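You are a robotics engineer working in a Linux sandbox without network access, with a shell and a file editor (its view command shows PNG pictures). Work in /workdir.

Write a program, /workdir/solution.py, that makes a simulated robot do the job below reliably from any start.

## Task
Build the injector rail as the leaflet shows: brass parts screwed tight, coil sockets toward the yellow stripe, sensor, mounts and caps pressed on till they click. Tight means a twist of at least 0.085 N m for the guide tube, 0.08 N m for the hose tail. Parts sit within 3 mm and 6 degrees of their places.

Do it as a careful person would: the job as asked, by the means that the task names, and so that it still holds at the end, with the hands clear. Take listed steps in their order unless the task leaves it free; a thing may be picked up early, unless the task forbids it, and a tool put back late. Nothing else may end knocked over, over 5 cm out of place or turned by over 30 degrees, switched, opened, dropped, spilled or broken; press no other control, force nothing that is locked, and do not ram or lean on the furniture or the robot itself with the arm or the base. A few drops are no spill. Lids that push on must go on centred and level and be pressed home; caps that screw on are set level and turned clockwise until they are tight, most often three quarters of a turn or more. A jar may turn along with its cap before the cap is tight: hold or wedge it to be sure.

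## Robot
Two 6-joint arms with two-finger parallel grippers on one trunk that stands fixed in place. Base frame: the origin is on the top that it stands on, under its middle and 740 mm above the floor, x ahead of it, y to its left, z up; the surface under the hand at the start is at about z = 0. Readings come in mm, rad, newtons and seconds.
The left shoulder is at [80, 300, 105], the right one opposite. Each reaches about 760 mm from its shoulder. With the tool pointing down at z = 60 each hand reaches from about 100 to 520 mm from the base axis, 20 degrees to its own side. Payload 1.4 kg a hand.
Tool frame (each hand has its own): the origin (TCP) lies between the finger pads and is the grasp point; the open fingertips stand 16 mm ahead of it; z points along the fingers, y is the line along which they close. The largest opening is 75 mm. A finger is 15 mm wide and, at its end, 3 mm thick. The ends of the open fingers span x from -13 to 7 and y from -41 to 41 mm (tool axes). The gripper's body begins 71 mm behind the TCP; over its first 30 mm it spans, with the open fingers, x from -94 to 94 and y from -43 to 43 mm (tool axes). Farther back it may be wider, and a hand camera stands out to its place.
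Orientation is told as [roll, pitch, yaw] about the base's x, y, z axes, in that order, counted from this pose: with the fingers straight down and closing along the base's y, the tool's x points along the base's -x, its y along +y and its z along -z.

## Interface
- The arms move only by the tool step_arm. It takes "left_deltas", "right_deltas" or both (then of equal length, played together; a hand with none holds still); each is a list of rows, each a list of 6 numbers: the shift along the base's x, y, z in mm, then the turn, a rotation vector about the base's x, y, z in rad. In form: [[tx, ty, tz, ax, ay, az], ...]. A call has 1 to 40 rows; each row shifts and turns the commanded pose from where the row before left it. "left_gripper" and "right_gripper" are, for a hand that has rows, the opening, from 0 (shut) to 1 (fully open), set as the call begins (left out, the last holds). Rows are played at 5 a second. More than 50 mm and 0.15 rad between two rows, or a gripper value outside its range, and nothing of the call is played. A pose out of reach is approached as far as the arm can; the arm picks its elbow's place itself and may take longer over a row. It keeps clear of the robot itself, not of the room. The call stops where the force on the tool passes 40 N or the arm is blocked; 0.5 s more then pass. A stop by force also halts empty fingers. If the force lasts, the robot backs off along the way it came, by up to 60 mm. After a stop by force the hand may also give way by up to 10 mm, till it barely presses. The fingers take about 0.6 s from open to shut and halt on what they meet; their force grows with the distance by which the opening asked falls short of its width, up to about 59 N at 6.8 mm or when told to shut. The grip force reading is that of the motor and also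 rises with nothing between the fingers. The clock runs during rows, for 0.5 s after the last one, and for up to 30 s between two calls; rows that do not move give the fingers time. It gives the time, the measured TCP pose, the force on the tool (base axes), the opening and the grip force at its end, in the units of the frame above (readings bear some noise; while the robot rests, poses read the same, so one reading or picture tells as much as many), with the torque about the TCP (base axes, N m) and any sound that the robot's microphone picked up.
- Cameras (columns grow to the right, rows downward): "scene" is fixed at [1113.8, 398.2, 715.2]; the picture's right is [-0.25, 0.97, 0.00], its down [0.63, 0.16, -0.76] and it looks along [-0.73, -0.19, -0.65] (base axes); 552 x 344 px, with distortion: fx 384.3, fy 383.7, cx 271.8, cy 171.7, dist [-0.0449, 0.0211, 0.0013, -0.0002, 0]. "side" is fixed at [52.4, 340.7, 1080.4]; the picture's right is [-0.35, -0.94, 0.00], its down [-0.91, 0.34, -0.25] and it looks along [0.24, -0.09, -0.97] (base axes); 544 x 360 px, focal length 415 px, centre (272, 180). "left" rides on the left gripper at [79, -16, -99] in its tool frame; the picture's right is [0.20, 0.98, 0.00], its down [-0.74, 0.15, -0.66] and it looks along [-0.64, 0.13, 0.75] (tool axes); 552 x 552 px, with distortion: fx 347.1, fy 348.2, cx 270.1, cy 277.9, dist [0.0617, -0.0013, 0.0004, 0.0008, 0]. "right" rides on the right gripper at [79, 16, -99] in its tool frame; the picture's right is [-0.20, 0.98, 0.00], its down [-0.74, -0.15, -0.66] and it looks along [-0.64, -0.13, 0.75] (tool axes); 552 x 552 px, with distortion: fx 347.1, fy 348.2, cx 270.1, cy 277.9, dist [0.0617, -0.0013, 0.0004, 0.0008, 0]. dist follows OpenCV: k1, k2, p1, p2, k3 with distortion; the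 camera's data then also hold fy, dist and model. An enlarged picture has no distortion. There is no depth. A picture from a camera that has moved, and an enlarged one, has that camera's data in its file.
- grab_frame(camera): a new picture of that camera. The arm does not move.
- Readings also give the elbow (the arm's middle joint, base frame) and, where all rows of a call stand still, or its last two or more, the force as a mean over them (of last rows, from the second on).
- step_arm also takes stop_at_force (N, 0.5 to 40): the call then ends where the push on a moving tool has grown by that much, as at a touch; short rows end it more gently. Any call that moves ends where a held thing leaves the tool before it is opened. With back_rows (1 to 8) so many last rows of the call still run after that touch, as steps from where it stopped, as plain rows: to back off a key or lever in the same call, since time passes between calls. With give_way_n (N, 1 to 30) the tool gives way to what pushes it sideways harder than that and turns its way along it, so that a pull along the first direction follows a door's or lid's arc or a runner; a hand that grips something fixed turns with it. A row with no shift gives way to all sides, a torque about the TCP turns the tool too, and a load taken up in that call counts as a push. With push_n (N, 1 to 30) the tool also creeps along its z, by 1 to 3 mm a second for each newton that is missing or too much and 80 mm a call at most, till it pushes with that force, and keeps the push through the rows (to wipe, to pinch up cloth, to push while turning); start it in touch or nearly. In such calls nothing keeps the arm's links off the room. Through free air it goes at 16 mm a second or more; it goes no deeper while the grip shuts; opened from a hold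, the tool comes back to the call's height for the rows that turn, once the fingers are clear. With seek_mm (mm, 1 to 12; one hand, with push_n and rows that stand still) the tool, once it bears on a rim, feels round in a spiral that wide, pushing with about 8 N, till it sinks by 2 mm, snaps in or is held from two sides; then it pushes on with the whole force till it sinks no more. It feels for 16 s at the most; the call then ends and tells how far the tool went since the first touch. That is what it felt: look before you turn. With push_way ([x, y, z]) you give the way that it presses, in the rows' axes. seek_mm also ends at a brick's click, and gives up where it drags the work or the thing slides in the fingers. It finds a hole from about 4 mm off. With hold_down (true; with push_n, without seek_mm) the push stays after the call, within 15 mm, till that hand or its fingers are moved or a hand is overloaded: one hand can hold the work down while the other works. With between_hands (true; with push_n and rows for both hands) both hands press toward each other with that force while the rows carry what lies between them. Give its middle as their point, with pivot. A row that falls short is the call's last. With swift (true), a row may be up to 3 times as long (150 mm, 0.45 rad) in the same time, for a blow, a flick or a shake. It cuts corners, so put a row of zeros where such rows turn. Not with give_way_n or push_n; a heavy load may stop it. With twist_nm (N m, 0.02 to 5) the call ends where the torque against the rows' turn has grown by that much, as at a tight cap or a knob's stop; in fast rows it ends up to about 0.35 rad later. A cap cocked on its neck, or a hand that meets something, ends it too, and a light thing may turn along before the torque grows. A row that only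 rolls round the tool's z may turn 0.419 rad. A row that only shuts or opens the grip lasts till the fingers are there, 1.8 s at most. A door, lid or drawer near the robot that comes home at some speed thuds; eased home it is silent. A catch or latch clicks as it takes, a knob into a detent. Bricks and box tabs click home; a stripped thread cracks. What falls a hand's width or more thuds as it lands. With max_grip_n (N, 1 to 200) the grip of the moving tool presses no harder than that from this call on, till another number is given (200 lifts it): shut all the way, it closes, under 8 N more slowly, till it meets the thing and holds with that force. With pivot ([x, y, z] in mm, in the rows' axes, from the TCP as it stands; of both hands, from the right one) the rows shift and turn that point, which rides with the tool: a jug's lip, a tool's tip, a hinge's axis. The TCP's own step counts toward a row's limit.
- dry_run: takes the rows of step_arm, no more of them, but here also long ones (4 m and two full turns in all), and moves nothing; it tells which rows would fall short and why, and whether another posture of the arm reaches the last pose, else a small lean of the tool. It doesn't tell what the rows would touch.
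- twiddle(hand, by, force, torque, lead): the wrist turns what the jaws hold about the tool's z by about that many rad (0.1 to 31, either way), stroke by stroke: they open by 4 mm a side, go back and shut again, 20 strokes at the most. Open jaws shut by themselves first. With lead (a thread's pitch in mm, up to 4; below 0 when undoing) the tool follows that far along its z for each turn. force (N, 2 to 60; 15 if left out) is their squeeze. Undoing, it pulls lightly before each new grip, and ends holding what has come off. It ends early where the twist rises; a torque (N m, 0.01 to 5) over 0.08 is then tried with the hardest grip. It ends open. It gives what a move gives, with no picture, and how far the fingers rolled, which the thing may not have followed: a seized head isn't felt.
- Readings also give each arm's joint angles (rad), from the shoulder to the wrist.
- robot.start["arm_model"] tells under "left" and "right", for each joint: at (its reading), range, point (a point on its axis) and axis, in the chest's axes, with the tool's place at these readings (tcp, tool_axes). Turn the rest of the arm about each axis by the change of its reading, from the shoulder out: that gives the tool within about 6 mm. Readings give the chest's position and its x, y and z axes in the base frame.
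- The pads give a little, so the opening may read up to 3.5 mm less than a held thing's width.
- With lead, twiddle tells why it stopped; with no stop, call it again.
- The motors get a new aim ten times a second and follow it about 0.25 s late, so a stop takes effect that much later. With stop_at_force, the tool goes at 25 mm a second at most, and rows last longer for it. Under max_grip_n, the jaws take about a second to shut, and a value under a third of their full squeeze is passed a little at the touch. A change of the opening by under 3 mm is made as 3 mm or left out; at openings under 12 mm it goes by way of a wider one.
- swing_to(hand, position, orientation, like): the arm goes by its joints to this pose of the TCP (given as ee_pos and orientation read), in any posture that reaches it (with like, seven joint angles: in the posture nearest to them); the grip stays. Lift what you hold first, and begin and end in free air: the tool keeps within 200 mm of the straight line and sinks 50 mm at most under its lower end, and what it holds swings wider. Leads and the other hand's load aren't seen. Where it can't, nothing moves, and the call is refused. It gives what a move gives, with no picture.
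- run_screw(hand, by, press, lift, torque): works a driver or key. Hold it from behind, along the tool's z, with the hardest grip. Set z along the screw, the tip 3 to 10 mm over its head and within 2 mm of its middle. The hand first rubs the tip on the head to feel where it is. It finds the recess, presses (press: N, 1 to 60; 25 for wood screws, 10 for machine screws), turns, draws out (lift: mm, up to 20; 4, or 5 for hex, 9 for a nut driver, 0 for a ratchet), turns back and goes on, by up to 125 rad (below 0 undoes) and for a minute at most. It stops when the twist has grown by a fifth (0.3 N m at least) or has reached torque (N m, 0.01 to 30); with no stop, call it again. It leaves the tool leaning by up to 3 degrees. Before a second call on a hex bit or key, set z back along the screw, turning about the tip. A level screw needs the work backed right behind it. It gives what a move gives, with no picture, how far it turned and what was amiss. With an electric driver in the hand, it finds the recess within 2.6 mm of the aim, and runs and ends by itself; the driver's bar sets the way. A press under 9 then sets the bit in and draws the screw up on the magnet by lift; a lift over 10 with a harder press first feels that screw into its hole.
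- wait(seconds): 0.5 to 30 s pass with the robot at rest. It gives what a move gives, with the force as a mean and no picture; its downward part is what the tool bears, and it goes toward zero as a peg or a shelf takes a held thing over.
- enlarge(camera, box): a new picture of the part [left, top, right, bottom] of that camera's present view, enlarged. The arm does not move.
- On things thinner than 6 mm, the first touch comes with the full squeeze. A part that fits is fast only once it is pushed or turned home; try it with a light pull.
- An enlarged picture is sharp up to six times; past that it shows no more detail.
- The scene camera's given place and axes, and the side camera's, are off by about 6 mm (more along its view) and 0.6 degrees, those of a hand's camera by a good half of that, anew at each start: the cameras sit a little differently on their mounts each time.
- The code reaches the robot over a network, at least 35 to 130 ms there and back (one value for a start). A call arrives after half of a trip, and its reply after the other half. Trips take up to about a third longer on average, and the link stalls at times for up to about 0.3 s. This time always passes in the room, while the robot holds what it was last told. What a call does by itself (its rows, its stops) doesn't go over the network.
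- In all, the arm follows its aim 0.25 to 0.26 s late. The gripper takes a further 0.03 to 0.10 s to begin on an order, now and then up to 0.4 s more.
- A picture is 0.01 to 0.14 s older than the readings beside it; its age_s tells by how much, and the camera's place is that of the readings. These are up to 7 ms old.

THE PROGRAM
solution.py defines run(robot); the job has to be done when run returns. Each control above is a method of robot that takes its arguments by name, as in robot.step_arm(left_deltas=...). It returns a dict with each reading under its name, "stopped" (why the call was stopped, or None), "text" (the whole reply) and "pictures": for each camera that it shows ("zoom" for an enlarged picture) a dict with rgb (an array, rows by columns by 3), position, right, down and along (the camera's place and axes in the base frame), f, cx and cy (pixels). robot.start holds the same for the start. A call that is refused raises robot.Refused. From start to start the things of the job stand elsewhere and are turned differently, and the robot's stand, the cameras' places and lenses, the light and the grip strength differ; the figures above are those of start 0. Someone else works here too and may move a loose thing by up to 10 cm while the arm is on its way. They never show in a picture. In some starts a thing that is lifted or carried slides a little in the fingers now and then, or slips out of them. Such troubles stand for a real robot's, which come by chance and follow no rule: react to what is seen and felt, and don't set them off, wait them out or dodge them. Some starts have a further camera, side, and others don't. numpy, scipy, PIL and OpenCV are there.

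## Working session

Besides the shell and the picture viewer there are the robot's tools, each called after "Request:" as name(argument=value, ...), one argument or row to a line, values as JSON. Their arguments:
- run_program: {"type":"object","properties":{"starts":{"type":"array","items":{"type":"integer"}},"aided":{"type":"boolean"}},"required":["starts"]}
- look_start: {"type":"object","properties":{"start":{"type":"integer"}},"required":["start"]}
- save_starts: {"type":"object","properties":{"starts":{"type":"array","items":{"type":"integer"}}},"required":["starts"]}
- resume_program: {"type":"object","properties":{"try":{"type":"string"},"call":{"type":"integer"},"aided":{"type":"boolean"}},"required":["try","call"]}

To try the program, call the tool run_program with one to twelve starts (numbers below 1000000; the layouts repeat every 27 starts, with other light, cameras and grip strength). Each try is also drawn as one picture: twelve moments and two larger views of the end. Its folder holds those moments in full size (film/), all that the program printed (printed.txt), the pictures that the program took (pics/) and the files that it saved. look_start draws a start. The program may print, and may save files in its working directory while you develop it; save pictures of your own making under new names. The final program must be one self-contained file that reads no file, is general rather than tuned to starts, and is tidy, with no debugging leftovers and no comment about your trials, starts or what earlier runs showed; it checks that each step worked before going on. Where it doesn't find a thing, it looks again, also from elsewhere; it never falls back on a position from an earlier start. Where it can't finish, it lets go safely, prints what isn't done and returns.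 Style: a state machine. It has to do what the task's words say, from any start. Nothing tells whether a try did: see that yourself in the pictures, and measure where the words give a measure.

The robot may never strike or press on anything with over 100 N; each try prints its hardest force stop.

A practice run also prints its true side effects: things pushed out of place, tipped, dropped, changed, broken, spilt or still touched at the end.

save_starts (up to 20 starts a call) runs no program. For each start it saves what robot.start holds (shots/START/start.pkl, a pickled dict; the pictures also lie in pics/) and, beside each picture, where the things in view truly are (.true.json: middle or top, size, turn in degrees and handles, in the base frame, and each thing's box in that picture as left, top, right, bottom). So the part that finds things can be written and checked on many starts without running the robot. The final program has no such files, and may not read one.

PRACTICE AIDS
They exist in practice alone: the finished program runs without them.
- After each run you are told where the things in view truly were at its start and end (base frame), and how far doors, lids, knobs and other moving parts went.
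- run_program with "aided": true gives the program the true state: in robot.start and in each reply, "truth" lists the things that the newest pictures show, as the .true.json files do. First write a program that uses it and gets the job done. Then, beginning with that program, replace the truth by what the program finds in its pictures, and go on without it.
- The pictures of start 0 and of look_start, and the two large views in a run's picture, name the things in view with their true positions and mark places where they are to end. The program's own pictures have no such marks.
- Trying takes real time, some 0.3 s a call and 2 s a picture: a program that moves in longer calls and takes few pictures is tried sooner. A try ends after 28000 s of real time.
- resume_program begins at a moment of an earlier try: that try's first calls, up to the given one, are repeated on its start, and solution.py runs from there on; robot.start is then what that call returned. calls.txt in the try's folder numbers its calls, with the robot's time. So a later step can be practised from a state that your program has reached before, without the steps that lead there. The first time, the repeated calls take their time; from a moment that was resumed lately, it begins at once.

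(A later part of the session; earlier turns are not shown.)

```bash
cd /workdir && cat src/c_vision.py src/d_calib.py
```

```text
# ------------------------------------------------------------------ pictures

# For each paint: weights on the logarithms of red, green and blue (against the table's colour),
# and the values between which a pixel comes to count as that paint.
TINTS = {
    "blue": ((-1, 0, 1), 0.1, 0.7),
    "yellow": ((0.7, 0.3, -1), 0.15, 0.9),
    "brass": ((0.7, 0.3, -1), 0.15, 0.8),
    "green": ((-0.65, 1, -0.35), 0.08, 0.5),
    "orange": ((1, -0.6, -0.4), 0.2, 0.8),
    "red": ((1, -0.6, -0.4), 0.08, 0.6),
    "black": ((-1 / 3, -1 / 3, -1 / 3), 0.05, 1.0),
}


def tint(paint, logs):
    weights, low, high = TINTS[paint]
    return np.clip((logs @ np.float32(weights) - low) / (high - low), 0, 1)


HUES = {"red": (-15, 14), "orange": (12, 37), "brass": (37, 75), "green": (110, 165), "blue": (-165, -120)}


def shades(logs):
    """For each paint, how surely each pixel shows it and no other."""
    a, b = logs @ np.float32([1, -0.5, -0.5]), logs @ np.float32([0, 0.866, -0.866])
    hue, strength = np.arctan2(b, a) / np.float32(DEG), np.clip((np.hypot(a, b) - 0.1) / 0.25, 0, 1)
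    result = {paint: strength * np.clip(np.minimum(hue - low, high - hue) / 6 + 0.5, 0, 1)
              for paint, (low, high) in HUES.items()}
    result["black"] = np.clip(1 - 2 * strength, 0, 1) * np.clip((-logs.mean(-1) - 0.15) / 0.55, 0, 1)
    return result


def table_colour(pictures):
    """The most common colour in a camera's pictures."""
    pixels = np.concatenate([cv2.blur(p["rgb"], (5, 5))[4:270:8, 4::8].reshape(-1, 3) for p in pictures])
    pixels = pixels[(pixels.min(1) > 50) & (pixels.max(1) < 235)].astype(float)
    chroma = np.log(pixels[:, [0, 2]] / pixels[:, [1]])
    centre = np.median(chroma, axis=0)
    for radius in (0.08, 0.05, 0.04, 0.04):
        distance = np.linalg.norm(chroma - centre, axis=1)
        near = distance <= max(radius, np.percentile(distance, 10))
        centre = chroma[near].mean(0)
    return np.median(pixels[near, 1]) * np.exp([centre[0], 0, centre[1]])


class View:
    """A hand camera's picture without distortion, with the joint readings that go with it."""

    def __init__(self, picture, hand, q, width, table):
        self.hand, self.q, self.width = hand, q, width
        self.f, self.centre = float(picture["f"]), np.array([picture["cx"], picture["cy"]], float) - 0.5
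        rgb = np.float32(picture["rgb"]) * np.float32(128 / table)
        self.size = rgb.shape[1::-1]
        self.inside = np.ones(rgb.shape[:2], bool)
        if picture.get("dist") is not None:
            plain = np.array([[self.f, 0, self.centre[0]], [0, self.f, self.centre[1]], [0, 0, 1]])
            lens = plain.copy()
            lens[1, 1] = picture.get("fy", self.f)
            u, v = cv2.initUndistortRectifyMap(lens, np.array(picture["dist"], float), None, plain,
                                               self.size, cv2.CV_32FC1)
            rgb = np.maximum(cv2.remap(rgb, u, v, cv2.INTER_CUBIC, borderMode=cv2.BORDER_REPLICATE), 0)
            self.inside = (u > 0) & (v > 0) & (u < self.size[0] - 1) & (v < self.size[1] - 1)
        self.rgb = cv2.GaussianBlur(rgb, (0, 0), 0.7)
        self.valid = self.open = self.inside
        self.logs = np.log((self.rgb + 10) / 138)

    def pixels(self, points):
        return points[..., :2] / np.maximum(points[..., 2:], 1.0) * self.f + self.centre

    def rays(self, uv):
        xy = (np.asarray(uv, float) - self.centre) / self.f
        rays = np.concatenate([xy, np.ones_like(xy[..., :1])], axis=-1)
        return rays / np.linalg.norm(rays, axis=-1, keepdims=True)

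    def sees(self, uv, mask=None):
        u, v = np.rint(np.clip(uv, -5, 5000)).astype(int).T
        ok = (u >= 0) & (v >= 0) & (u < self.size[0]) & (v < self.size[1])
        return (ok & (self.valid if mask is None else mask)[v * ok, u * ok]).T

    def cover(self, solids, T, grow=0):
        """The pixels that convex solids cover; T is their pose in the camera's frame."""
        mask = np.zeros(self.inside.shape, np.uint8)
        for corners in solids:
            points = apply(T, corners)
            front, back = points[points[:, 2] >= 10], points[points[:, 2] < 10]
            if len(front) and len(back):
                share = (front[:, None, 2:] - 10) / (front[:, None, 2:] - back[None, :, 2:])
                front = np.concatenate([front, (front[:, None] + share * (back - front[:, None])).reshape(-1, 3)])
            if len(front):
                cv2.fillConvexPoly(mask, cv2.convexHull(np.int32(self.pixels(front) * 8)), 1, shift=3)
        if grow:
            mask = cv2.dilate(mask, cv2.getStructuringElement(cv2.MORPH_ELLIPSE, (2 * grow + 1,) * 2))
        return mask > 0

    def hide_hand(self, mount, margin):
        self.valid = self.inside & ~self.cover(hand_solids(self.width), inv(mount), round(margin * self.f / 140))


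def sample(image, uv):
    uv = np.float32(uv)
    return cv2.remap(image, uv[..., 0], uv[..., 1], cv2.INTER_LINEAR, borderMode=cv2.BORDER_REPLICATE)


def first_paint(scene, rays):
    """The distance and paint of what each ray meets first; scene lists (model, pose in the camera)."""
    distance, paint = np.full(len(rays), np.inf), np.full(len(rays), "table", "U8")
    for model, T in scene:
        t, solid = model.hit(inv(T)[:3, 3], rays @ T[:3, :3])
        paint = np.where(t < distance, model.paints[solid], paint)
        distance = np.minimum(t, distance)
    return distance, paint


class Outline:
    """The part of a model's outline that a view shows, with the paint on either side of it."""

    def __init__(self, view, model, T, others=()):
        points, tangents, outward, solid, length = model.outline(inv(T)[:3, 3])
        place = apply(T, points)
        uv = view.pixels(place)
        along = view.pixels(apply(T, points + 0.1 * tangents)) - uv
        scale = np.linalg.norm(along, axis=1) + 1e-9
        normals = along[:, ::-1] * [1, -1] / scale[:, None]
        normals *= np.sign(((view.pixels(apply(T, points + 0.1 * outward)) - uv) * normals).sum(1))[:, None]
        own = model.paints[solid]
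        keep = np.flatnonzero((place[:, 2] > 25) & view.sees(uv) & (own != "unsure"))
        scene, depth = [(model, T), *others], np.linalg.norm(place[keep], axis=1)
        probe = normals[keep] * max(1.0, 0.4 * view.f / max(25.0, norm(T[:3, 3])))
        front, _ = first_paint(scene, place[keep] / depth[:, None])
        _, inner = first_paint(scene, view.rays(uv[keep] - probe))
        _, outer = first_paint(scene, view.rays(uv[keep] + probe))
        good = (front > depth - 0.6) & (inner == own[keep]) & (outer != inner) & (outer != "unsure")
        keep = keep[good]
        self.view, self.points, self.normals = view, points[keep], normals[keep]
        self.inner, self.outer = inner[good], outer[good]
        self.weight = np.minimum(1.0, length[keep] * scale[keep] * 10 / 3)

    def search(self, T, reach):
        """Looks for the edge across each point. Gives where it is, and how distinct (0 for none)."""
        view, n = self.view, len(self.points)
        uv = view.pixels(apply(T, self.points))
        if not n:
            return uv, np.zeros(0)
        steps = np.arange(-math.ceil(reach) - 4, math.ceil(reach) + 4.1, 0.5)
        lines = uv[:, None] + self.normals[:, None] * steps[:, None]
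        rgb = sample(view.rgb, lines)
        logs = np.log((rgb + 10) / 138)
        signal = np.zeros(logs.shape[:2], np.float32)
        tinted = np.zeros(n, bool)
        for paint in TINTS:
            sign = (self.inner == paint) * 1.0 - (self.outer == paint)
            if paint == "black":
                sign[tinted] = 0
            if sign.any():
                signal += sign[:, None] * tint(paint, logs)
                tinted |= sign != 0
        fall = (signal[:, 5:-11] + signal[:, 2:-14] - signal[:, 11:-5] - signal[:, 14:-2]) / 2
        plain = np.linalg.norm((logs[:, 5:-11] - logs[:, 11:-5]) @ CONTRAST, axis=2)
        fall = np.where(tinted[:, None], fall, np.minimum(plain, 0.6))
        seen = view.sees(lines)
        fall *= seen[:, 2:-14] & seen[:, 14:-2]
        best = (fall * np.exp(-0.5 * (steps[8:-8] / (1.2 * reach)) ** 2)).argmax(1)
        rows = np.arange(n)
        across = rgb[rows, best + 4] - rgb[rows, best + 12]
        chroma = np.isin(self.inner, CHROMATIC) | np.isin(self.outer, CHROMATIC)
        across -= 0.8 * across.mean(1, keepdims=True) * chroma[:, None]
        slope = np.maximum(np.einsum("nsk,nk->ns", rgb[:, :-2] - rgb[:, 2:], across), 0) ** 2
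        slope *= np.abs(steps[1:-1] - steps[best + 8, None]) <= 2
        offset = (slope * steps[1:-1]).sum(1) / (slope.sum(1) + 1e-9)
        strength = np.clip(fall[rows, best] * 4 - 0.4, 0, 1) * (slope.sum(1) > 0)
        return uv + self.normals * offset[:, None], strength


def agreement(view, model, T, others=()):
    """How much of a model's outline has an edge within a millimetre or so, less some for the rest."""
    outline, reach = Outline(view, model, T, others), view.f / norm(T[:3, 3])
    found, strength = outline.search(T, 1.5 * reach)
    miss = np.linalg.norm(found - view.pixels(apply(T, outline.points)), axis=1)
    return outline.weight @ (strength / (1 + (miss / reach) ** 2) - 0.4)


CHROMATIC = [paint for paint in TINTS if paint != "black"]
CONTRAST = np.float32([[0.5, 2, 1], [0.5, -2, 1], [0.5, 0, -2]])


class Fit:
    """Fits a model's outline to a view, from an expected pose in the camera and its covariance.

    pose: the fitted pose; step: from the expected pose to it; information: what the edges tell of it;
    support: the share of the outline that was found; length: how much outline there was to find.
    """

    def __init__(self, view, model, expected, covariance, reach, others=(), first=None):
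        prior = np.zeros((7, 7))
        prior[:6, :6], prior[6, 6] = np.linalg.inv(covariance), 1 / 0.25 ** 2
        self.pose, self.support, self.length = expected if first is None else first, 0.0, 0.0
        x, data = np.append(gap(expected, self.pose), 0), np.zeros((7, 7))
        fine = max(2.0, 0.5 * view.f / norm(expected[:3, 3]))
        reaches = [reach * 0.62 ** k for k in range(12) if reach * 0.62 ** k > fine] + [fine, fine]
        for reach in reaches:
            outline = Outline(view, model, self.pose, others)
            found, strength = outline.search(self.pose, reach)
            if np.count_nonzero(strength) < 5:
                self.support = 0.0
                break
            noise, points, normals = max(0.7, reach / 3), outline.points, outline.normals
            for _ in range(3):
                place = apply(self.pose, points)
                miss = ((found - view.pixels(place)) * normals).sum(1) - x[6]
                g = np.column_stack([normals, -(normals * place[:, :2]).sum(1) / place[:, 2]])
                g = (g * view.f / place[:, 2:]) @ self.pose[:3, :3]
                J = np.column_stack([g, np.cross(points, g), np.ones(len(g))])
                weight = outline.weight * strength / (noise ** 2 + 2 * miss ** 2)
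                data = J.T @ (J * weight[:, None])
                d = np.linalg.solve(data + prior, J.T @ (weight * miss) - prior @ x)
                self.pose = self.pose @ small(d[:6])
                x = np.append(gap(expected, self.pose), x[6] + d[6])
            self.length = outline.weight.sum()
            self.support = (outline.weight * strength / (1 + (2 * miss / fine) ** 4)).sum() / self.length
        self.step, self.surprise = x[:6], math.sqrt(x[:6] @ prior[:6, :6] @ x[:6])
        self.information = data[:6, :6] - np.outer(data[:6, 6], data[6, :6]) / (data[6, 6] + prior[6, 6])
        self.covariance = covariance


def absorb(P, J, fit):
    """A Kalman step for a state with covariance P, on which the fitted pose depends by J."""
    S, H, C = fit.covariance, fit.information, P @ J.T
    P = P - C @ H @ np.linalg.solve(np.eye(6) + S @ H, C.T)
    return C @ np.linalg.solve(S, fit.step), (P + P.T) / 2


# --------------------------------------------------------------- calibration

CAMERA_NOISE = spread(0.7, 0.3)


def stated_mount(reading, hand):
    picture = reading["pictures"][hand]
    u, _, v = np.linalg.svd(np.array([picture["right"], picture["down"], picture["along"]], float).T)
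    return inv(read_pose(reading, hand)) @ pose(u @ v, picture["position"])


def gravity_load(q, hand):
    """How the arm's weight bears on each joint, as lever arms in units of 100 mm."""
    joints, T = skeleton(q, hand)
    weight, out = apply(T, (-44, 0, -100)), np.array([math.cos(q[0]), math.sin(q[0]), 0])
    yaw_axis = rz(q[0]) @ ry(q[1] + q[2] + q[3])[:, 0]
    levers = [(weight - joint) @ out for joint in joints[:3]]
    return np.array([0, *levers, np.cross(weight - joints[3], UP) @ yaw_axis, 0]) / 100


class Calibration:
    """A Kalman filter for each arm's errors and for the rail's place. It gives poses in the rail's frame."""

    # Joint offsets, camera mount, sag of the joints under the arm's weight, shift and lean of the arm's base.
    PER_ARM = np.concatenate([np.array([1.5, 1.5, 1.5, 2.5, 2.5, 3.0]) * DEG, [2.5] * 3, [0.4 * DEG] * 3,
                              np.array([0.15, 0.15, 0.4, 0.4]) * DEG, [4.0, 4.0, 3.0], [0.5 * DEG] * 2])

    def __init__(self, start):
        self.stated = {hand: stated_mount(start, hand) for hand in HANDS}
        self.sigma = np.concatenate([self.PER_ARM, self.PER_ARM, [20, 20, 6 * DEG]])
        self.reset((0, 0, 0))

    def reset(self, rail):
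        self.x, self.P = np.concatenate([np.zeros(len(self.sigma) - 3), rail]), np.diag(self.sigma ** 2)

    def span(self, hand):
        first = HANDS.index(hand) * len(self.PER_ARM)
        return slice(first, first + len(self.PER_ARM))

    def joint_error(self, hand, q, x=None):
        own = (self.x if x is None else x)[self.span(hand)]
        return own[:6] + np.concatenate([[0], own[12:16], [0]]) * gravity_load(q, hand)

    def stand(self, x=None):
        """The robot's base frame."""
        return inv(flat(*(self.x if x is None else x)[-3:]))

    def base(self, hand, x=None):
        """The frame in which an arm's kinematics hold."""
        own = (self.x if x is None else x)[self.span(hand)]
        return self.stand(x) @ shift(*arm_base(hand)) @ small([*own[16:21], 0]) @ shift(*-arm_base(hand))

    def tool(self, hand, q, x=None):
        return self.base(hand, x) @ forward(q + self.joint_error(hand, q, x), hand)

    def mount(self, hand, x=None):
        return self.stated[hand] @ small((self.x if x is None else x)[self.span(hand)][6:12])

    def camera(self, view, x=None):
        return self.tool(view.hand, view.q, x) @ self.mount(view.hand, x)

    def expect(self, view):
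        """The pose at which a view should show the rail, its derivative by the state, and its covariance."""
        T, n = inv(self.camera(view)), len(self.x)
        J = np.zeros((6, n))
        for i in [*range(n)[self.span(view.hand)], n - 3, n - 2, n - 1]:
            J[:, i] = gap(T, inv(self.camera(view, self.x + 1e-5 * np.eye(n)[i]))) / 1e-5
        A = adjoint(inv(T))
        return T, J, J @ self.P @ J.T + A @ CAMERA_NOISE @ A.T

    def absorb(self, J, fit):
        step, self.P = absorb(self.P, J, fit)
        self.x = self.x + step


def rail_pattern(draw):
    """What the rail's blue and yellow should look like; draw(x0, x1, half length, z) gives a mask."""
    stripe, plate = draw(-48, -35.5, 85, 12), draw(-49, 49, 149, 10)
    metal = np.maximum(draw(-9, 30, 120, 36), draw(-9, 30, 120, 14))
    blue = np.clip(plate - metal - stripe, 0, 1)
    return blue - 0.5 * (draw(-62, 62, 165, 10) - blue), 3 * stripe - 0.5 * draw(-62, 30, 110, 12)


def rail_colours(view):
    return [np.clip(3 * tint(paint, view.logs) - 1.4, -0.4, 1) * view.valid for paint in ("blue", "yellow")]


def to_level(camera, rays, z):
    """Where rays of a camera meet a level plane; rays that don't point down end far away."""
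    rays = rays @ camera[:3, :3].T
    return camera[:3, 3] + rays * (camera[2, 3] - z) / np.maximum(-rays[..., 2:], 0.02)


def rail_guesses(views, calibration):
    """Places (x, y, yaw) where a yellow stripe of the right size lies on blue, the likeliest first."""
    guesses = []
    rim = [(x, y, 12) for x in (-30, 42) for y in range(-80, 81, 20)]
    rim += [(x, y, 12) for x in (-25, 25) for y in (-140, 140)]
    for view in views:
        camera = calibration.camera(view)
        yellow = np.uint8((tint("yellow", view.logs) > 0.6) & view.valid)
        for contour in cv2.findContours(yellow, cv2.RETR_EXTERNAL, cv2.CHAIN_APPROX_NONE)[0]:
            points = to_level(camera, view.rays(contour[:, 0]), 12)
            centre, (length, width), degrees = cv2.minAreaRect(np.float32(points[:, :2]))
            if not (135 < max(length, width) < 205 and min(length, width) < 45):
                continue
            for yaw in (degrees + 90 * (length > width) + np.array([0, 180])) * DEG:
                place = flat(*centre, yaw) @ shift(41.6)
                uv = view.pixels(apply(inv(camera) @ place, rim))
                blue = np.mean(tint("blue", sample(view.logs, uv[None])[0]) * view.sees(uv))
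                guesses.append((blue - abs(max(length, width) - 170) / 200, (*place[:2, 3], wrap(yaw))))
    return [place for score, place in sorted(guesses, reverse=True) if score > 0.1]


def align_rail(view, T, reach):
    """Turns the camera so that the rail's colours, expected at T, match the picture's."""
    size, pad = (view.size[0] // 4, view.size[1] // 4), math.ceil(reach / 4)
    images = [cv2.resize(np.float32(c), size, interpolation=cv2.INTER_AREA) for c in rail_colours(view)]
    best = (-np.inf, T)
    for roll in np.arange(-3, 4) * min(2.2 * DEG, reach / view.f / 4):
        rolled = pose(rz(roll)) @ T

        def draw(x0, x1, length, z):
            mask = np.zeros((size[1] + 2 * pad, size[0] + 2 * pad), np.float32)
            points = apply(rolled, [(x, y, z) for x in (x0, x1) for y in np.linspace(-length, length, 12)])
            points = points[points[:, 2] > 20]
            if len(points) > 2:
                uv = (view.pixels(points) - 1.5) / 4 + pad
                cv2.fillConvexPoly(mask, cv2.convexHull(np.int32(uv * 8)), 1, shift=3)
            return mask
        score = sum(cv2.matchTemplate(p, image, cv2.TM_CCORR) for p, image in zip(rail_pattern(draw), images))
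        _, top, _, (u, v) = cv2.minMaxLoc(score)
        if top > best[0]:
            best = (top, pose(turn(np.array([v - pad, pad - u, 0]) * 4 / view.f)) @ rolled)
    return best[1]


def pixel_doubt(view, T, covariance, points):
    """The largest standard deviation, in pixels, of some points of a model at T."""
    place = apply(T, points)
    shown = (place[:, 2] > 25) & view.sees(view.pixels(place))
    doubt = 0.0
    for p, there in zip(np.array(points, float)[shown], place[shown]):
        J = T[:3, :3] @ np.column_stack([np.eye(3), np.cross(np.eye(3), p).T])
        J = (J[:2] - np.outer(there[:2] / there[2], J[2])) * view.f / there[2]
        doubt = max(doubt, math.sqrt(np.linalg.eigvalsh(J @ covariance @ J.T)[-1]))
    return doubt


RAIL_MARKS = [(x, y, 20) for x in (-42, 10, 45) for y in (-140, -70, 0, 70, 140)]


def sight_rail(view, calibration, others=()):
    """Fits the rail in a view and learns from it. others lists (model, pose in the camera)."""
    T, J, S = calibration.expect(view)
    doubt, scale = pixel_doubt(view, T, S, RAIL_MARKS), view.f / max(norm(T[:3, 3]), 120)
    rough = doubt > 3.5 * scale
    if rail_marks_shown(view, calibration) < (8 if rough else 3):
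        return None
    first = align_rail(view, T, min(3 * doubt, 70)) if rough else T
    fit = Fit(view, RAIL, T, S, 10 * scale if rough else 2.5 * doubt + 2, others, first)
    if fit.support < 0.45 or fit.surprise > 6 or fit.length < 60:
        return None
    calibration.absorb(J, fit)
    return fit


def rail_marks_shown(view, calibration):
    place = apply(inv(calibration.camera(view)), RAIL_MARKS)
    return int((view.sees(view.pixels(place)) & (place[:, 2] > 25)).sum())


def find_rail(views, calibration):
    """Finds the rail in the views and calibrates on it."""
    calibration.reset((0, 0, 0))
    for guess in rail_guesses(views, calibration)[:8]:
        calibration.reset(guess)
        ordered = sorted(views, key=lambda view: -rail_marks_shown(view, calibration))
        fits = [sight_rail(view, calibration) for view in ordered]
        if sum(fit.length for fit in fits if fit is not None and fit.support > 0.6) > 250:
            return True
    calibration.reset((0, 0, 0))
    return False
```

```bash
cd /workdir && cat src/d_find.py src/e_room.py
```

```text
# ------------------------------------------------------------- finding parts

class Plan:
    """A map of the bench, drawn from views: where each paint shows, and small sharp shapes."""

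    PAINTS = ("brass", "blue", "green", "orange", "black")
    CELL, HALF = 2.0, 540.0

    def __init__(self, views):
        cell = self.CELL
        size = (round(2 * self.HALF / cell),) * 2
        sums, self.seen = np.zeros((len(self.PAINTS) + 2, *size), np.float32), np.zeros(size, np.float32)
        for view in views:
            to_camera = inv(view.camera) @ shift(-self.HALF, -self.HALF, 11)
            lens = np.array([[view.f, 0, view.centre[0]], [0, view.f, view.centre[1]], [0, 0, 1]])
            H = lens @ (to_camera[:3, [0, 1, 3]] * [cell, cell, 1])

            def laid_flat(image):
                return cv2.warpPerspective(np.float32(image), H, size, flags=cv2.INTER_LINEAR | cv2.WARP_INVERSE_MAP,
                                           borderMode=cv2.BORDER_REPLICATE)
            uv = np.stack(np.meshgrid(*(np.linspace(0, n - 1, 24) for n in view.size)), -1)
            steep = cv2.resize(np.maximum(-(view.rays(uv) @ view.camera[2, :3]), 0), view.size)
            ahead = np.add.outer(H[2, 1] * np.arange(size[1]), H[2, 0] * np.arange(size[0])) + H[2, 2] > 0
            weight = np.pad(np.where(view.open & (steep > 0.4), steep ** 4, 0)[1:-1, 1:-1], 1)
            weight = laid_flat(weight) * ahead
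            blur = max(0.4, 0.4 * cell * view.f / view.camera[2, 3])
            logs = laid_flat(cv2.GaussianBlur(view.logs, (0, 0), blur))
            paper = np.clip(logs @ np.float32([7.1, -6.9, 0.1]), -1.0, 1.0)
            logs -= cv2.resize(cv2.medianBlur(np.uint8(np.clip(logs[::4, ::4].mean(2) * 80 + 160, 0, 255)), 13)
                               / 80 - 2, size)[..., None].astype(np.float32)
            dx, dy = (cv2.Sobel(logs @ CONTRAST, -1, *d) / 8 for d in ((1, 0), (0, 1)))
            inner = cv2.erode(np.uint8(weight > 0), np.ones((5, 5)))
            xx, xy, yy = (cv2.GaussianBlur(p.sum(2) * inner, (0, 0), 5 / cell) for p in (dx * dx, dx * dy, dy * dy))
            sharp = np.sqrt(np.maximum((xx + yy) / 2 - np.hypot((xx - yy) / 2, xy), 0))
            sums += np.array([*map(shades(logs).get, self.PAINTS), sharp, paper]) * weight
            self.seen += weight
        self.maps = dict(zip((*self.PAINTS, "steel", "paper"), sums / (self.seen + 0.01)))

    def read(self, image, points):
        return sample(np.float32(image), (np.asarray(points)[..., :2] + self.HALF) / self.CELL)

    def peaks(self, paint, floor):
        """Places where a paint is thickest, best first."""
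        image = self.maps[paint]
        if paint != "steel":
            image = cv2.GaussianBlur(image, (0, 0), (8 if paint in ("brass", "orange") else 5) / self.CELL)
        top = cv2.dilate(image, np.ones((2 * round(11 / self.CELL) + 1,) * 2))
        rows, columns = np.nonzero((image >= top) & (image > floor))
        return [np.array([columns[i], rows[i]]) * self.CELL - self.HALF for i in np.argsort(-image[rows, columns])]

    def best_place(self, image, points, judge, xs, ys, yaws):
        """The place of a pattern of points on a map that a judge of the values there likes best."""
        centres, best = np.array(list(itertools.product(xs, ys)), float), (-np.inf, None)
        for yaw in np.array(yaws) * DEG:
            score = judge(self.read(image, centres[:, None] + np.array(points) @ rz(yaw)[:2, :2].T))
            if score.max() > best[0]:
                best = (score.max(), flat(*centres[score.argmax()], yaw))
        return best

    def leaflet(self):
        """The place of the middle of the leaflet's lower edge; its x points away from the reader."""
        pairs = [((d, y), (-d, y)) for y in range(-200, 201, 20) for d in (8, 18)]
        pairs += [((d, s * 200), (d, s * 240)) for s in (1, -1) for d in range(10, 50, 6)]
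        score, place = self.best_place(self.maps["paper"], np.reshape(pairs, (-1, 2)),
                                       lambda v: np.minimum(v[:, ::2] - v[:, 1::2], 0.4).mean(1),
                                       range(120, 380, 4), range(-160, 161, 8), range(-30, 31, 2))
        return place if score > 0.1 else None


def leaflet_fit(views, place):
    """How sharply some views show the lower edge and the sides of a leaflet in some place."""
    T, total = place @ pose(ry(30 * DEG)), 0.0
    edges = [((0, y, z), (0, y, z + 60)) for y in (-210, 210) for z in (5, 65, 125)]
    edges += [((0, y, 2), (0, y + 100, 2)) for y in (-200, -100, 0, 100)]
    points = apply(T, np.array([np.linspace(*edge, 12) for edge in edges]))
    for view in views:
        near = apply(inv(view.camera), points)
        uv = view.pixels(near)
        across = (uv[:, -1:] - uv[:, :1])[..., ::-1] * [1, -1]
        across *= 3 / (np.linalg.norm(across, axis=2, keepdims=True) + 1e-9)
        step = (sample(view.logs, uv + across) - sample(view.logs, uv - across)) @ CONTRAST
        shown = view.sees(uv) & (near[..., 2] > 50)
        total += np.minimum(np.linalg.norm(np.median(step * shown[..., None], axis=1), axis=1), 0.25).sum()
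    return total


def directed(kind, stance):
    """Whether it matters how a part is turned on the table."""
    return stance in LYING or kind is COIL


class Part:
    """A loose part.

    place: a frame on the ground under its middle; score: how well the pictures matched; seen_from: from how far.
    """

    def __init__(self, kind, stance, place, score=1.0, seen_from=200.0):
        self.kind, self.stance, self.place, self.score, self.seen_from = kind, stance, place, score, seen_from
        self.setbacks = self.clarity = 0
        self.pose = place @ kind.stances[stance]
        self.centre = apply(self.pose, (0, 0, kind.length / 2))


def edge_field(logs):
    """Edges as vectors of twice their angle, so that it doesn't matter which side is the brighter."""
    dx, dy = (cv2.Sobel(logs @ CONTRAST, -1, *d) / 8 for d in ((1, 0), (0, 1)))
    a, b = (dx * dx - dy * dy).sum(2), 2 * (dx * dy).sum(2)
    size = np.hypot(a, b) + 1e-9
    return [c * np.minimum(np.sqrt(size) / 0.07, 1) / size for c in (a, b)]


class Patch:
    """The piece of a view around a point of the table, at one pixel a millimetre."""

    HALF = 36

    def __init__(self, view, point, reach):
        self.view, self.point, self.reach = view, np.array(point, float), round(reach)
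        self.to_camera = inv(view.camera)
        place = apply(self.to_camera, self.point + 10 * UP)
        self.uv, self.scale = view.pixels(place), view.f / max(place[2], 20)
        steps = np.arange(-self.HALF - self.reach, self.HALF + self.reach + 1) * self.scale
        uv = self.uv + np.stack(np.meshgrid(steps, steps), -1)
        shown = np.float32(view.sees(uv, view.open))
        logs = sample(cv2.blur(view.logs, (round(self.scale) | 1,) * 2), uv)
        if shown.any():
            logs -= np.median(logs.mean(2)[shown > 0])
        self.shades = {paint: shade * shown for paint, shade in shades(logs).items()}
        self.edges = [e * shown for e in edge_field(logs)]

    def spots(self, T, points):
        return (self.view.pixels(apply(T, points)) - self.uv) / self.scale + self.HALF

    def colour_score(self, model, T):
        labels = np.full((2 * self.HALF + 1,) * 2, 255, np.uint8)
        for k in np.argsort(-np.linalg.norm(apply(T, model.centres), axis=1)):
            cv2.fillConvexPoly(labels, cv2.convexHull(np.int32(self.spots(T, model.corners[k]) * 8)), int(k), shift=3)
        around = cv2.dilate(np.uint8(labels < 255), np.ones((9, 9))) * (labels == 255)
        score, area = 0.0, 0.0
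        for paint in self.shades.keys() & set(model.paints):
            own = np.float32(np.isin(labels, np.flatnonzero(model.paints == paint)))
            pattern = own - around * min(1.0, 2 * own.sum() / (around.sum() + 1))
            score = score + cv2.matchTemplate(self.shades[paint], np.float32(pattern), cv2.TM_CCORR)
            area += own.sum()
        return score / (area + 1) if "red" in model.paints else score / max(area, 200)

    def edge_score(self, model, T):
        outline = Outline(self.view, model, T)
        u, v = np.clip(np.rint(self.spots(T, outline.points)), 0, 2 * self.HALF).astype(int).T
        x, y = outline.normals.T
        score = 0.0
        for field, part in zip(self.edges, (x * x - y * y, 2 * x * y)):
            pattern = np.zeros((2 * self.HALF + 1,) * 2, np.float32)
            np.add.at(pattern, (v, u), part * outline.weight)
            score = score + cv2.matchTemplate(field, pattern, cv2.TM_CCORR)
        return score / (outline.weight.sum() + 3)

    def match(self, kind, stance, yaws=None):
        """The part of that kind and stance that matches best near the point."""
        if yaws is None:
            yaws = np.arange(0, 360 if directed(kind, stance) else 60 if kind.paint == "brass" else 1, 15) * DEG
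        options = [(yaw, model, self.to_camera @ pose(rz(yaw), self.point) @ kind.stances[stance])
                   for yaw in yaws for model in kind.looks]
        colours = [self.colour_score(model, T) for _, model, T in options]
        top = max(colour.max() for colour in colours)
        weights, best = (0.25, 0.85) if kind is PLUNGER else (0.6, 0.45), (-1.0, pose(p=self.point))
        for (yaw, model, T), colour in zip(options, colours):
            if kind is PLUNGER or colour.max() > max(0.1, top - 0.15):
                _, score, _, at = cv2.minMaxLoc(weights[0] * colour + weights[1] * self.edge_score(model, T))
                if score > best[0]:
                    ray = self.view.rays(self.uv + (np.array(at) - self.reach) * self.scale)
                    best = (score, pose(rz(yaw), to_level(self.view.camera, ray, self.point[2] + 10) - 10 * UP))
        return Part(kind, stance, best[1], best[0], norm(self.point - self.view.camera[:3, 3]))


def views_of(views, point):
    """The views that show the table around a point, the clearest first."""
    ring = np.array([(14, 0, 5), (-14, 0, 5), (0, 14, 5), (0, -14, 5), (0, 0, 25)]) + point
    ranked = []
    for view in views:
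        place = apply(inv(view.camera), ring)
        shown = (view.sees(view.pixels(place), view.open) & (place[:, 2] > 30)).mean()
        steep = view.camera[2, 3] / norm(place[0])
        if shown > 0.5 and steep > 0.4:
            ranked.append((shown ** 2 * min(steep, 0.8) / norm(place[0]), view))
    return [view for _, view in sorted(ranked, key=lambda pair: -pair[0])]


def identify(views, point, guises):
    """The part that best explains a spot, of some guises, each a kind and a stance."""
    views, found = views_of(views, point)[:3], []
    for leading in views:
        patch = Patch(leading, point, 20 if guises[0][0].length > 26 else 12)
        for kind, stance in guises:
            first = patch.match(kind, stance)
            yaws = heading(first.place) + np.array([-8, 0, 8] if stance in LYING else [0]) * DEG
            scores = [first.score] + [max(0.0, Patch(view, first.place[:3, 3], 6).match(kind, stance, yaws).score)
                                      for view in views if view is not leading and first.score > 0.2]
            first.score = np.mean(scores) - (0.0 if stance == next(iter(kind.stances)) else 0.1)
            found.append(first)
        if kind is PLUNGER or max(part.score for part in found) > 0.5:
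            break
    return max(found, key=lambda part: part.score, default=None)


def refine(view, part, others=(), degrees=8):
    """Fits a part's outline where it rests. Its score is then the share of the outline found."""
    stance = part.kind.stances[part.stance]
    A, reach = adjoint(inv(stance)), 2.5 * view.f / norm(part.centre - view.camera[:3, 3])
    fits = [Fit(view, model, inv(view.camera) @ part.pose, A @ spread((3, 3, 1.3), (0.6, 0.6, degrees)) @ A.T,
                reach, others) for model in part.kind.looks]
    fit = max(fits, key=lambda fit: fit.support)
    place = view.camera @ fit.pose @ inv(stance)
    return Part(part.kind, part.stance, pose(rz(heading(place)), place[:3, 3]), fit.support)


CLEAR = 7.0
SOCKET = Model([("black", COIL.model.corners[-1])], spacing=1.0)
SOCKET_YAWS = np.arange(-180, 180, 2) * DEG
SPOOL = Model([rod("orange", 15.8, -0.5, 27.3)])


def socket_scores(view, T, stance, others):
    """How well the socket of a coil that stands at some place in the camera fits, for each turn of the coil."""
    scale, s = view.f / norm(T[:3, 3]), SOCKET.samples
    image = cv2.GaussianBlur(view.logs @ CONTRAST, (0, 0), 0.25 * scale)
    edges = np.unique(s[:, 6:14].round(3), axis=0, return_inverse=True)[1].ravel() == np.arange(12)[:, None]
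    scores = []
    for yaw in SOCKET_YAWS:
        turned = T @ pose(rz(yaw)) @ COIL.stances[stance]
        place, eye = apply(turned, s[:, :3]), inv(turned)[:, 3]
        uv, depth = view.pixels(place), np.linalg.norm(place, axis=1)
        along = view.pixels(apply(turned, s[:, :3] + s[:, 3:6])) - uv
        length = np.linalg.norm(along, axis=1) + 1e-9
        shown = (first_paint([(SPOOL, T), *others], place / depth[:, None])[0] > depth) & view.sees(uv)
        weight = edges * shown * ((s[:, 6:10] @ eye > 0) | (s[:, 10:14] @ eye > 0)) * length / scale
        across = along[:, ::-1] * [1, -1] / length[:, None] * max(1.5, 0.7 * scale)
        lines = np.einsum("en,nsk->esk", weight, sample(image, uv[:, None] + across[:, None] * [[-3], [-1], [1], [3]]))
        steps = np.linalg.norm(np.diff(lines, axis=1), axis=2) / (weight.sum(1, keepdims=True) + 0.5)
        scores.append(weight.sum(1) @ (np.clip(steps @ [-0.5, 1, -0.5] / 0.15, 0, 1) ** 0.5 - 0.25))
    return np.array(scores) + 3 * (stance == "upright")


def orient_coil(view, coil, expected, stances, others):
    """A standing coil, with the way up and the turn that its socket shows; as expected if that was seen more clearly."""
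    scores = np.array([socket_scores(view, inv(view.camera) @ coil.place, stance, others) for stance in stances])
    row, column = np.unravel_index(scores.argmax(), scores.shape)
    best, coil = scores.max(), Part(COIL, stances[row], coil.place @ pose(rz(SOCKET_YAWS[column])))
    scores[row, np.cos(SOCKET_YAWS - SOCKET_YAWS[column]) > math.cos(0.3)] = -np.inf
    clarity = best - scores.max()
    if clarity < min(CLEAR, expected.clarity):
        coil, clarity = Part(COIL, expected.stance, pose(expected.place[:3, :3], coil.place[:3, 3])), expected.clarity
    coil = refine(view, coil, others, 1.5)
    coil.clarity = clarity
    return coil


def bore_contrast(view, cap):
    """How much darker the middle of a standing cap's upper face is than the rest of it."""
    around = np.arange(0, 360, 15) * DEG
    rings = [apply(inv(view.camera) @ cap.place, [(r * math.cos(a), r * math.sin(a), CAP.length) for a in around])
             for r in (2.0, 7.5)]
    middle, rim = (sample(view.logs, view.pixels(ring)[None])[0].mean(1) for ring in rings)
    return np.percentile(rim, 25) - np.percentile(middle, 25)


def recognise(view, expected, guises, others):
    """What a close view shows where some part is expected: a part of some guises, well measured, or None."""
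    patch, best = Patch(view, expected.place[:3, 3], 18), (0.0, None)
    guesses = [patch.match(*guise) for guise in guises]
    guesses.append(Patch(view, expected.place[:3, 3], 4).match(expected.kind, expected.stance))
    if expected.stance in LYING:
        guesses += [patch.match(expected.kind, expected.stance, heading(expected.place) + np.arange(-24, 25, 8) * DEG + a)
                    for a in (0, math.pi)]
    for guess in guesses:
        if guess.score > max(other.score for other in guesses) - 0.2:
            found = refine(view, guess, others)
            stances = [stance for kind, stance in guises if kind is found.kind and stance not in LYING]
            if found.kind is COIL and found.stance in stances:
                found = orient_coil(view, found, expected, stances, others)
            if found.kind is CAP and found.stance in stances:
                found = Part(CAP, stances[-1 if bore_contrast(view, found) > 0.5 else 0], found.place, found.score)
            merit = found.score + guess.score + 0.05 * ((found.kind, found.stance) == (expected.kind, expected.stance))
            if found.score > 0.5 and merit > best[0]:
                best = (merit, found)
    return best[1]


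# ----------------------------------------------------------------- obstacles

def block(T, x, y, z, radius=0.0):
    """An obstacle: a box in the frame T, grown sideways by a radius."""
    low, high = np.array([x, y, z], float).T
    return inv(T @ pose(p=(low + high) / 2)), (high - low) / 2, radius


def pillar(x, y, radius, top, bottom=0.0):
    return block(np.eye(4), (x, x), (y, y), (bottom, top), radius)


def blocks_of(model, T):
    """Obstacles that stand for a model's solids."""
    blocks = []
    for corners, centre, half in zip(model.corners, model.centres, (np.ptp(c, axis=0) / 2 for c in model.corners)):
        if half[2] > 0.5:
            radius = half[:2].max() if len(corners) > 8 else 0.0
            half = half * [0, 0, 1] if radius else half
            blocks.append(block(T, *zip(centre - half, centre + half), radius))
    return blocks


def distances(blocks, points):
    """Each point's distance from the nearest of some obstacles."""
    if not blocks:
        return np.full(len(points), np.inf)
    T, half, radius = (np.array(column) for column in zip(*blocks))
    d = np.abs(points @ T[:, :3, :3].transpose(0, 2, 1) + T[:, None, :3, 3]) - half[:, None]
    side = (np.hypot(np.maximum(d[..., 0], 0), np.maximum(d[..., 1], 0))
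            + np.minimum(np.maximum(d[..., 0], d[..., 1]), 0) - radius[:, None])
    outside = np.hypot(np.maximum(side, 0), np.maximum(d[..., 2], 0))
    return (outside + np.minimum(np.maximum(side, d[..., 2]), 0)).min(0)


def finger_balls():
    sections = [(16, -4.8, 2.5, 2), (9, -11, 3.4, 3), (2, -17.5, 4.3, 3), (-5, -24, 5.1, 4), (-12, -30, 6, 4),
                (-22, -39, 10, 4), (-32, -48, 14, 4), (-43, -66, 18, 5), (-49, -88, 21, 6), (-64, -93, 22, 6)]
    return np.array([(x, y, z, 0) for z, back, thick, n in sections
                     for x in np.linspace(back, 4.8, n) for y in (0, thick)])


FINGER_BALLS = finger_balls()
PALM_BALLS = np.array([(x, y, -68, 12) for x in np.linspace(-82, -6, 4) for y in np.linspace(-37, 37, 4)]
                      + [(-44, 0, z, 32) for z in (-100, -135, -166)] + [(-80, 0, -92, 18)]
                      + [(-10, 0, -112, 12)])
CAMERA_BALLS = np.array([(80, -16, -102, 17), (84, -17, -116, 21),
                         (10, -7, -113, 11), (30, -10, -113, 11), (50, -13, -113, 11)])


def tool_balls(hand, width):
    """Balls (x, y, z, radius) that stand for the hand, in the tool frame."""
    finger = FINGER_BALLS + [0, width / 2, 0, 0]
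    return np.concatenate([finger, finger * [1, -1, 1, 1], PALM_BALLS, CAMERA_BALLS * [1, SIDE[hand], 1, 1]])


def link_balls(q, hand):
    """Balls that stand for the arm between the shoulder and the hand."""
    shoulder, elbow, pitch, yaw = (np.array(p) for p in skeleton(q, hand)[0])
    motor = yaw - 55 * rz(q[0]) @ ry(q[1] + q[2] + q[3])[:, 0]
    centres = [*np.linspace(shoulder, elbow, 6)[1:], *np.linspace(elbow, pitch, 6)[1:], motor]
    return np.column_stack([centres, [40] * 5 + [45] * 4 + [40, 36]])


def load_balls(kind, held):
    """Balls that stand for a part at a pose in the tool frame."""
    model = kind.model
    radii = [max(np.ptp(corners, axis=0)) / 2 for corners in model.corners]
    return np.column_stack([apply(held, model.centres), radii])


GUARD_BALLS = np.array([(-3, 15, -12, 19), (-8, -14, 0, 20), (-35, -2, -66, 48), (-54, -2, -136, 48), (81, -17, -118, 32),
                        (-6, 32, -68, 21), (-6, -26, -63, 25), (-78, 38, -61, 13), (-78, -34, -66, 20)], float)
MAST = [(0, 0, 30, 1200), (0, 0, 55, 45)]
MAST_BLOCKS = [pillar(*upright) for upright in MAST]


def guard_room(q, hand):
    """How far the arm is from where the robot stops it to spare its foot, its upper link or the mast."""
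    joints, T = skeleton(q, hand)
    points, foot = apply(T, GUARD_BALLS[:, :3] * [1, SIDE[hand], 1]), arm_base(hand) + [6, 0, -61]
    rooms = [(joints[3] - arm_base(hand)) @ rz(q[0])[:, 0] - 60]
    if q[2] > 1.6:
        for a, b, radius in ((*np.array(joints[:2]), 42), (foot - [0, 74, 0], foot + [0, 74, 0], 31)):
            along = np.clip((points - a) @ (b - a) / norm(b - a) ** 2, 0, 1)
            rooms.append((np.linalg.norm(points - a - np.outer(along, b - a), axis=1) - GUARD_BALLS[:, 3]).min() - radius)
    if q[0] * SIDE[hand] < -0.8:
        links = link_balls(q, hand)
        rooms.append((distances(MAST_BLOCKS, points) - GUARD_BALLS[:, 3]).min() - 2)
        rooms.append((distances(MAST_BLOCKS, links[:, :3]) - links[:, 3]).min() - 24)
    return min(rooms)


class Space:
    """What one arm, with a given opening and load, has to keep clear of."""

    def __init__(self, arm, blocks, width, load=()):
        self.hand, self.base, self.to_read, self.blocks = arm.hand, arm.base, arm.to_read, blocks
        self.balls = np.concatenate([tool_balls(arm.hand, width), np.reshape(load, (-1, 4))])
        self.centres = np.array([inv(T)[:3, 3] for T, _, _ in blocks])
        self.radii = np.array([norm(half) + radius for _, half, radius in blocks])

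    def near(self, point, reach):
        close = np.linalg.norm(self.centres - point, axis=1) < self.radii + reach
        return [self.blocks[i] for i in np.flatnonzero(close)]

    def room(self, q, tips_on_table=False):
        """The least clearance in this posture, up to 40 mm."""
        T, links = self.base @ forward(q, self.hand), link_balls(q, self.hand)
        links[:, :3] = apply(self.base, links[:, :3])
        points, radii = apply(T, self.balls[:, :3]), self.balls[:, 3]
        above = points[:, 2] - radii
        if tips_on_table:
            above = above[self.balls[:, 2] < -20]
        own = guard_room(self.to_read(q), self.hand) - 2
        hand = distances(self.near(apply(T, (-15, 0, -70)), 175), points) - radii
        arm = distances(self.near(links[7, :3], 260), links[3:, :3]) - links[3:, 3]
        return min(40.0, above.min(), hand.min(), arm.min(), own)

    def is_clear(self, route, margin, ends):
        """Whether a route keeps the margin; near the ends, given as (place, room), it needs no more than they have."""
        for a, b in zip(route, route[1:]):
            n = math.ceil(np.abs((b - a) * [500, 500, 450, 260, 190, 110]).sum() / 14) + 1
            for share in sorted(np.linspace(0, 1, n + 1), key=lambda s: abs(s - 0.5)):
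                q = a + (b - a) * share
                tcp = forward(q, self.hand)[:3, 3]
                if self.room(q) < min(margin, *(room + 0.25 * norm(tcp - place) for place, room in ends)):
                    return False
        return True

    def raised(self, q, height):
        """A posture like q with the hand that much higher, tilted outward where the wrist needs it."""
        T = forward(q, self.hand)
        for tilt in np.arange(0, 50, 7) * DEG:
            for back in (0, 0.6):
                R = rz(q[0]) @ ry(-tilt) @ rz(-q[0]) @ T[:3, :3]
                up = inverse(pose(R, T[:3, 3] + rz(q[0]) @ [-back * height, 0, height]), self.hand)
                if joint_room(up) > 0.04:
                    return up
        return q

    def arches(self, start, goal):
        """Routes from start to goal that go higher and higher."""
        yield [start, goal]
        low = [forward(q, self.hand)[2, 3] for q in (start, goal)]
        for level in (65, 90, 115, 140, 170, 210):
            a, b = (self.raised(q, max(0.0, level - z)) for q, z in zip((start, goal), low))
            yield [start, a, b, goal]
            yield [start, a, self.raised((a + b) / 2, 45), b, goal]
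        a, b = (self.raised(q, max(0.0, 130 - z)) for q, z in zip((start, goal), low))
        for high in ((-0.3, 1.65, 1.45), (-0.6, 1.8, 1.45)):
            folded = [np.array([q[0], *high, 0, q[5]]) for q in (start, goal)]
            yield [start, a, *folded, b, goal]
            yield [start, *folded, goal]

    def detour(self, start, goal, margin, ends):
        """A route through random postures, grown from both ends."""
        trees, random = ([[start]], [[goal]]), np.random.default_rng(0)
        for _ in range(400):
            tree = trees[random.integers(2)]
            q = np.clip(tree[random.integers(len(tree))][-1] + random.normal(0, 0.4, 6) * random.random(),
                        JOINT_LOW + 0.1, JOINT_HIGH - 0.1)
            if joint_room(q) > 0.05 and self.room(q) > margin:
                nearest = [min(tree, key=lambda branch: norm(branch[-1] - q)) for tree in trees]
                joined = [self.is_clear([branch[-1], q], margin, ends) for branch in nearest]
                if all(joined):
                    return nearest[0] + [q] + nearest[1][::-1]
                if any(joined):
                    trees[joined.index(True)].append(nearest[joined.index(True)] + [q])
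        return None

    def route(self, start, goal):
        """Postures that lead from start to goal, as low as the things between them allow; or None."""
        ends = [(forward(q, self.hand)[:3, 3], self.room(q) - 1.5) for q in (start, goal)]
        for margin in (16, 8):
            for route in self.arches(start, goal):
                if self.is_clear(route, margin, ends):
                    return route
        return self.detour(start, goal, 8, ends) or self.detour(start, goal, 3, ends)
```

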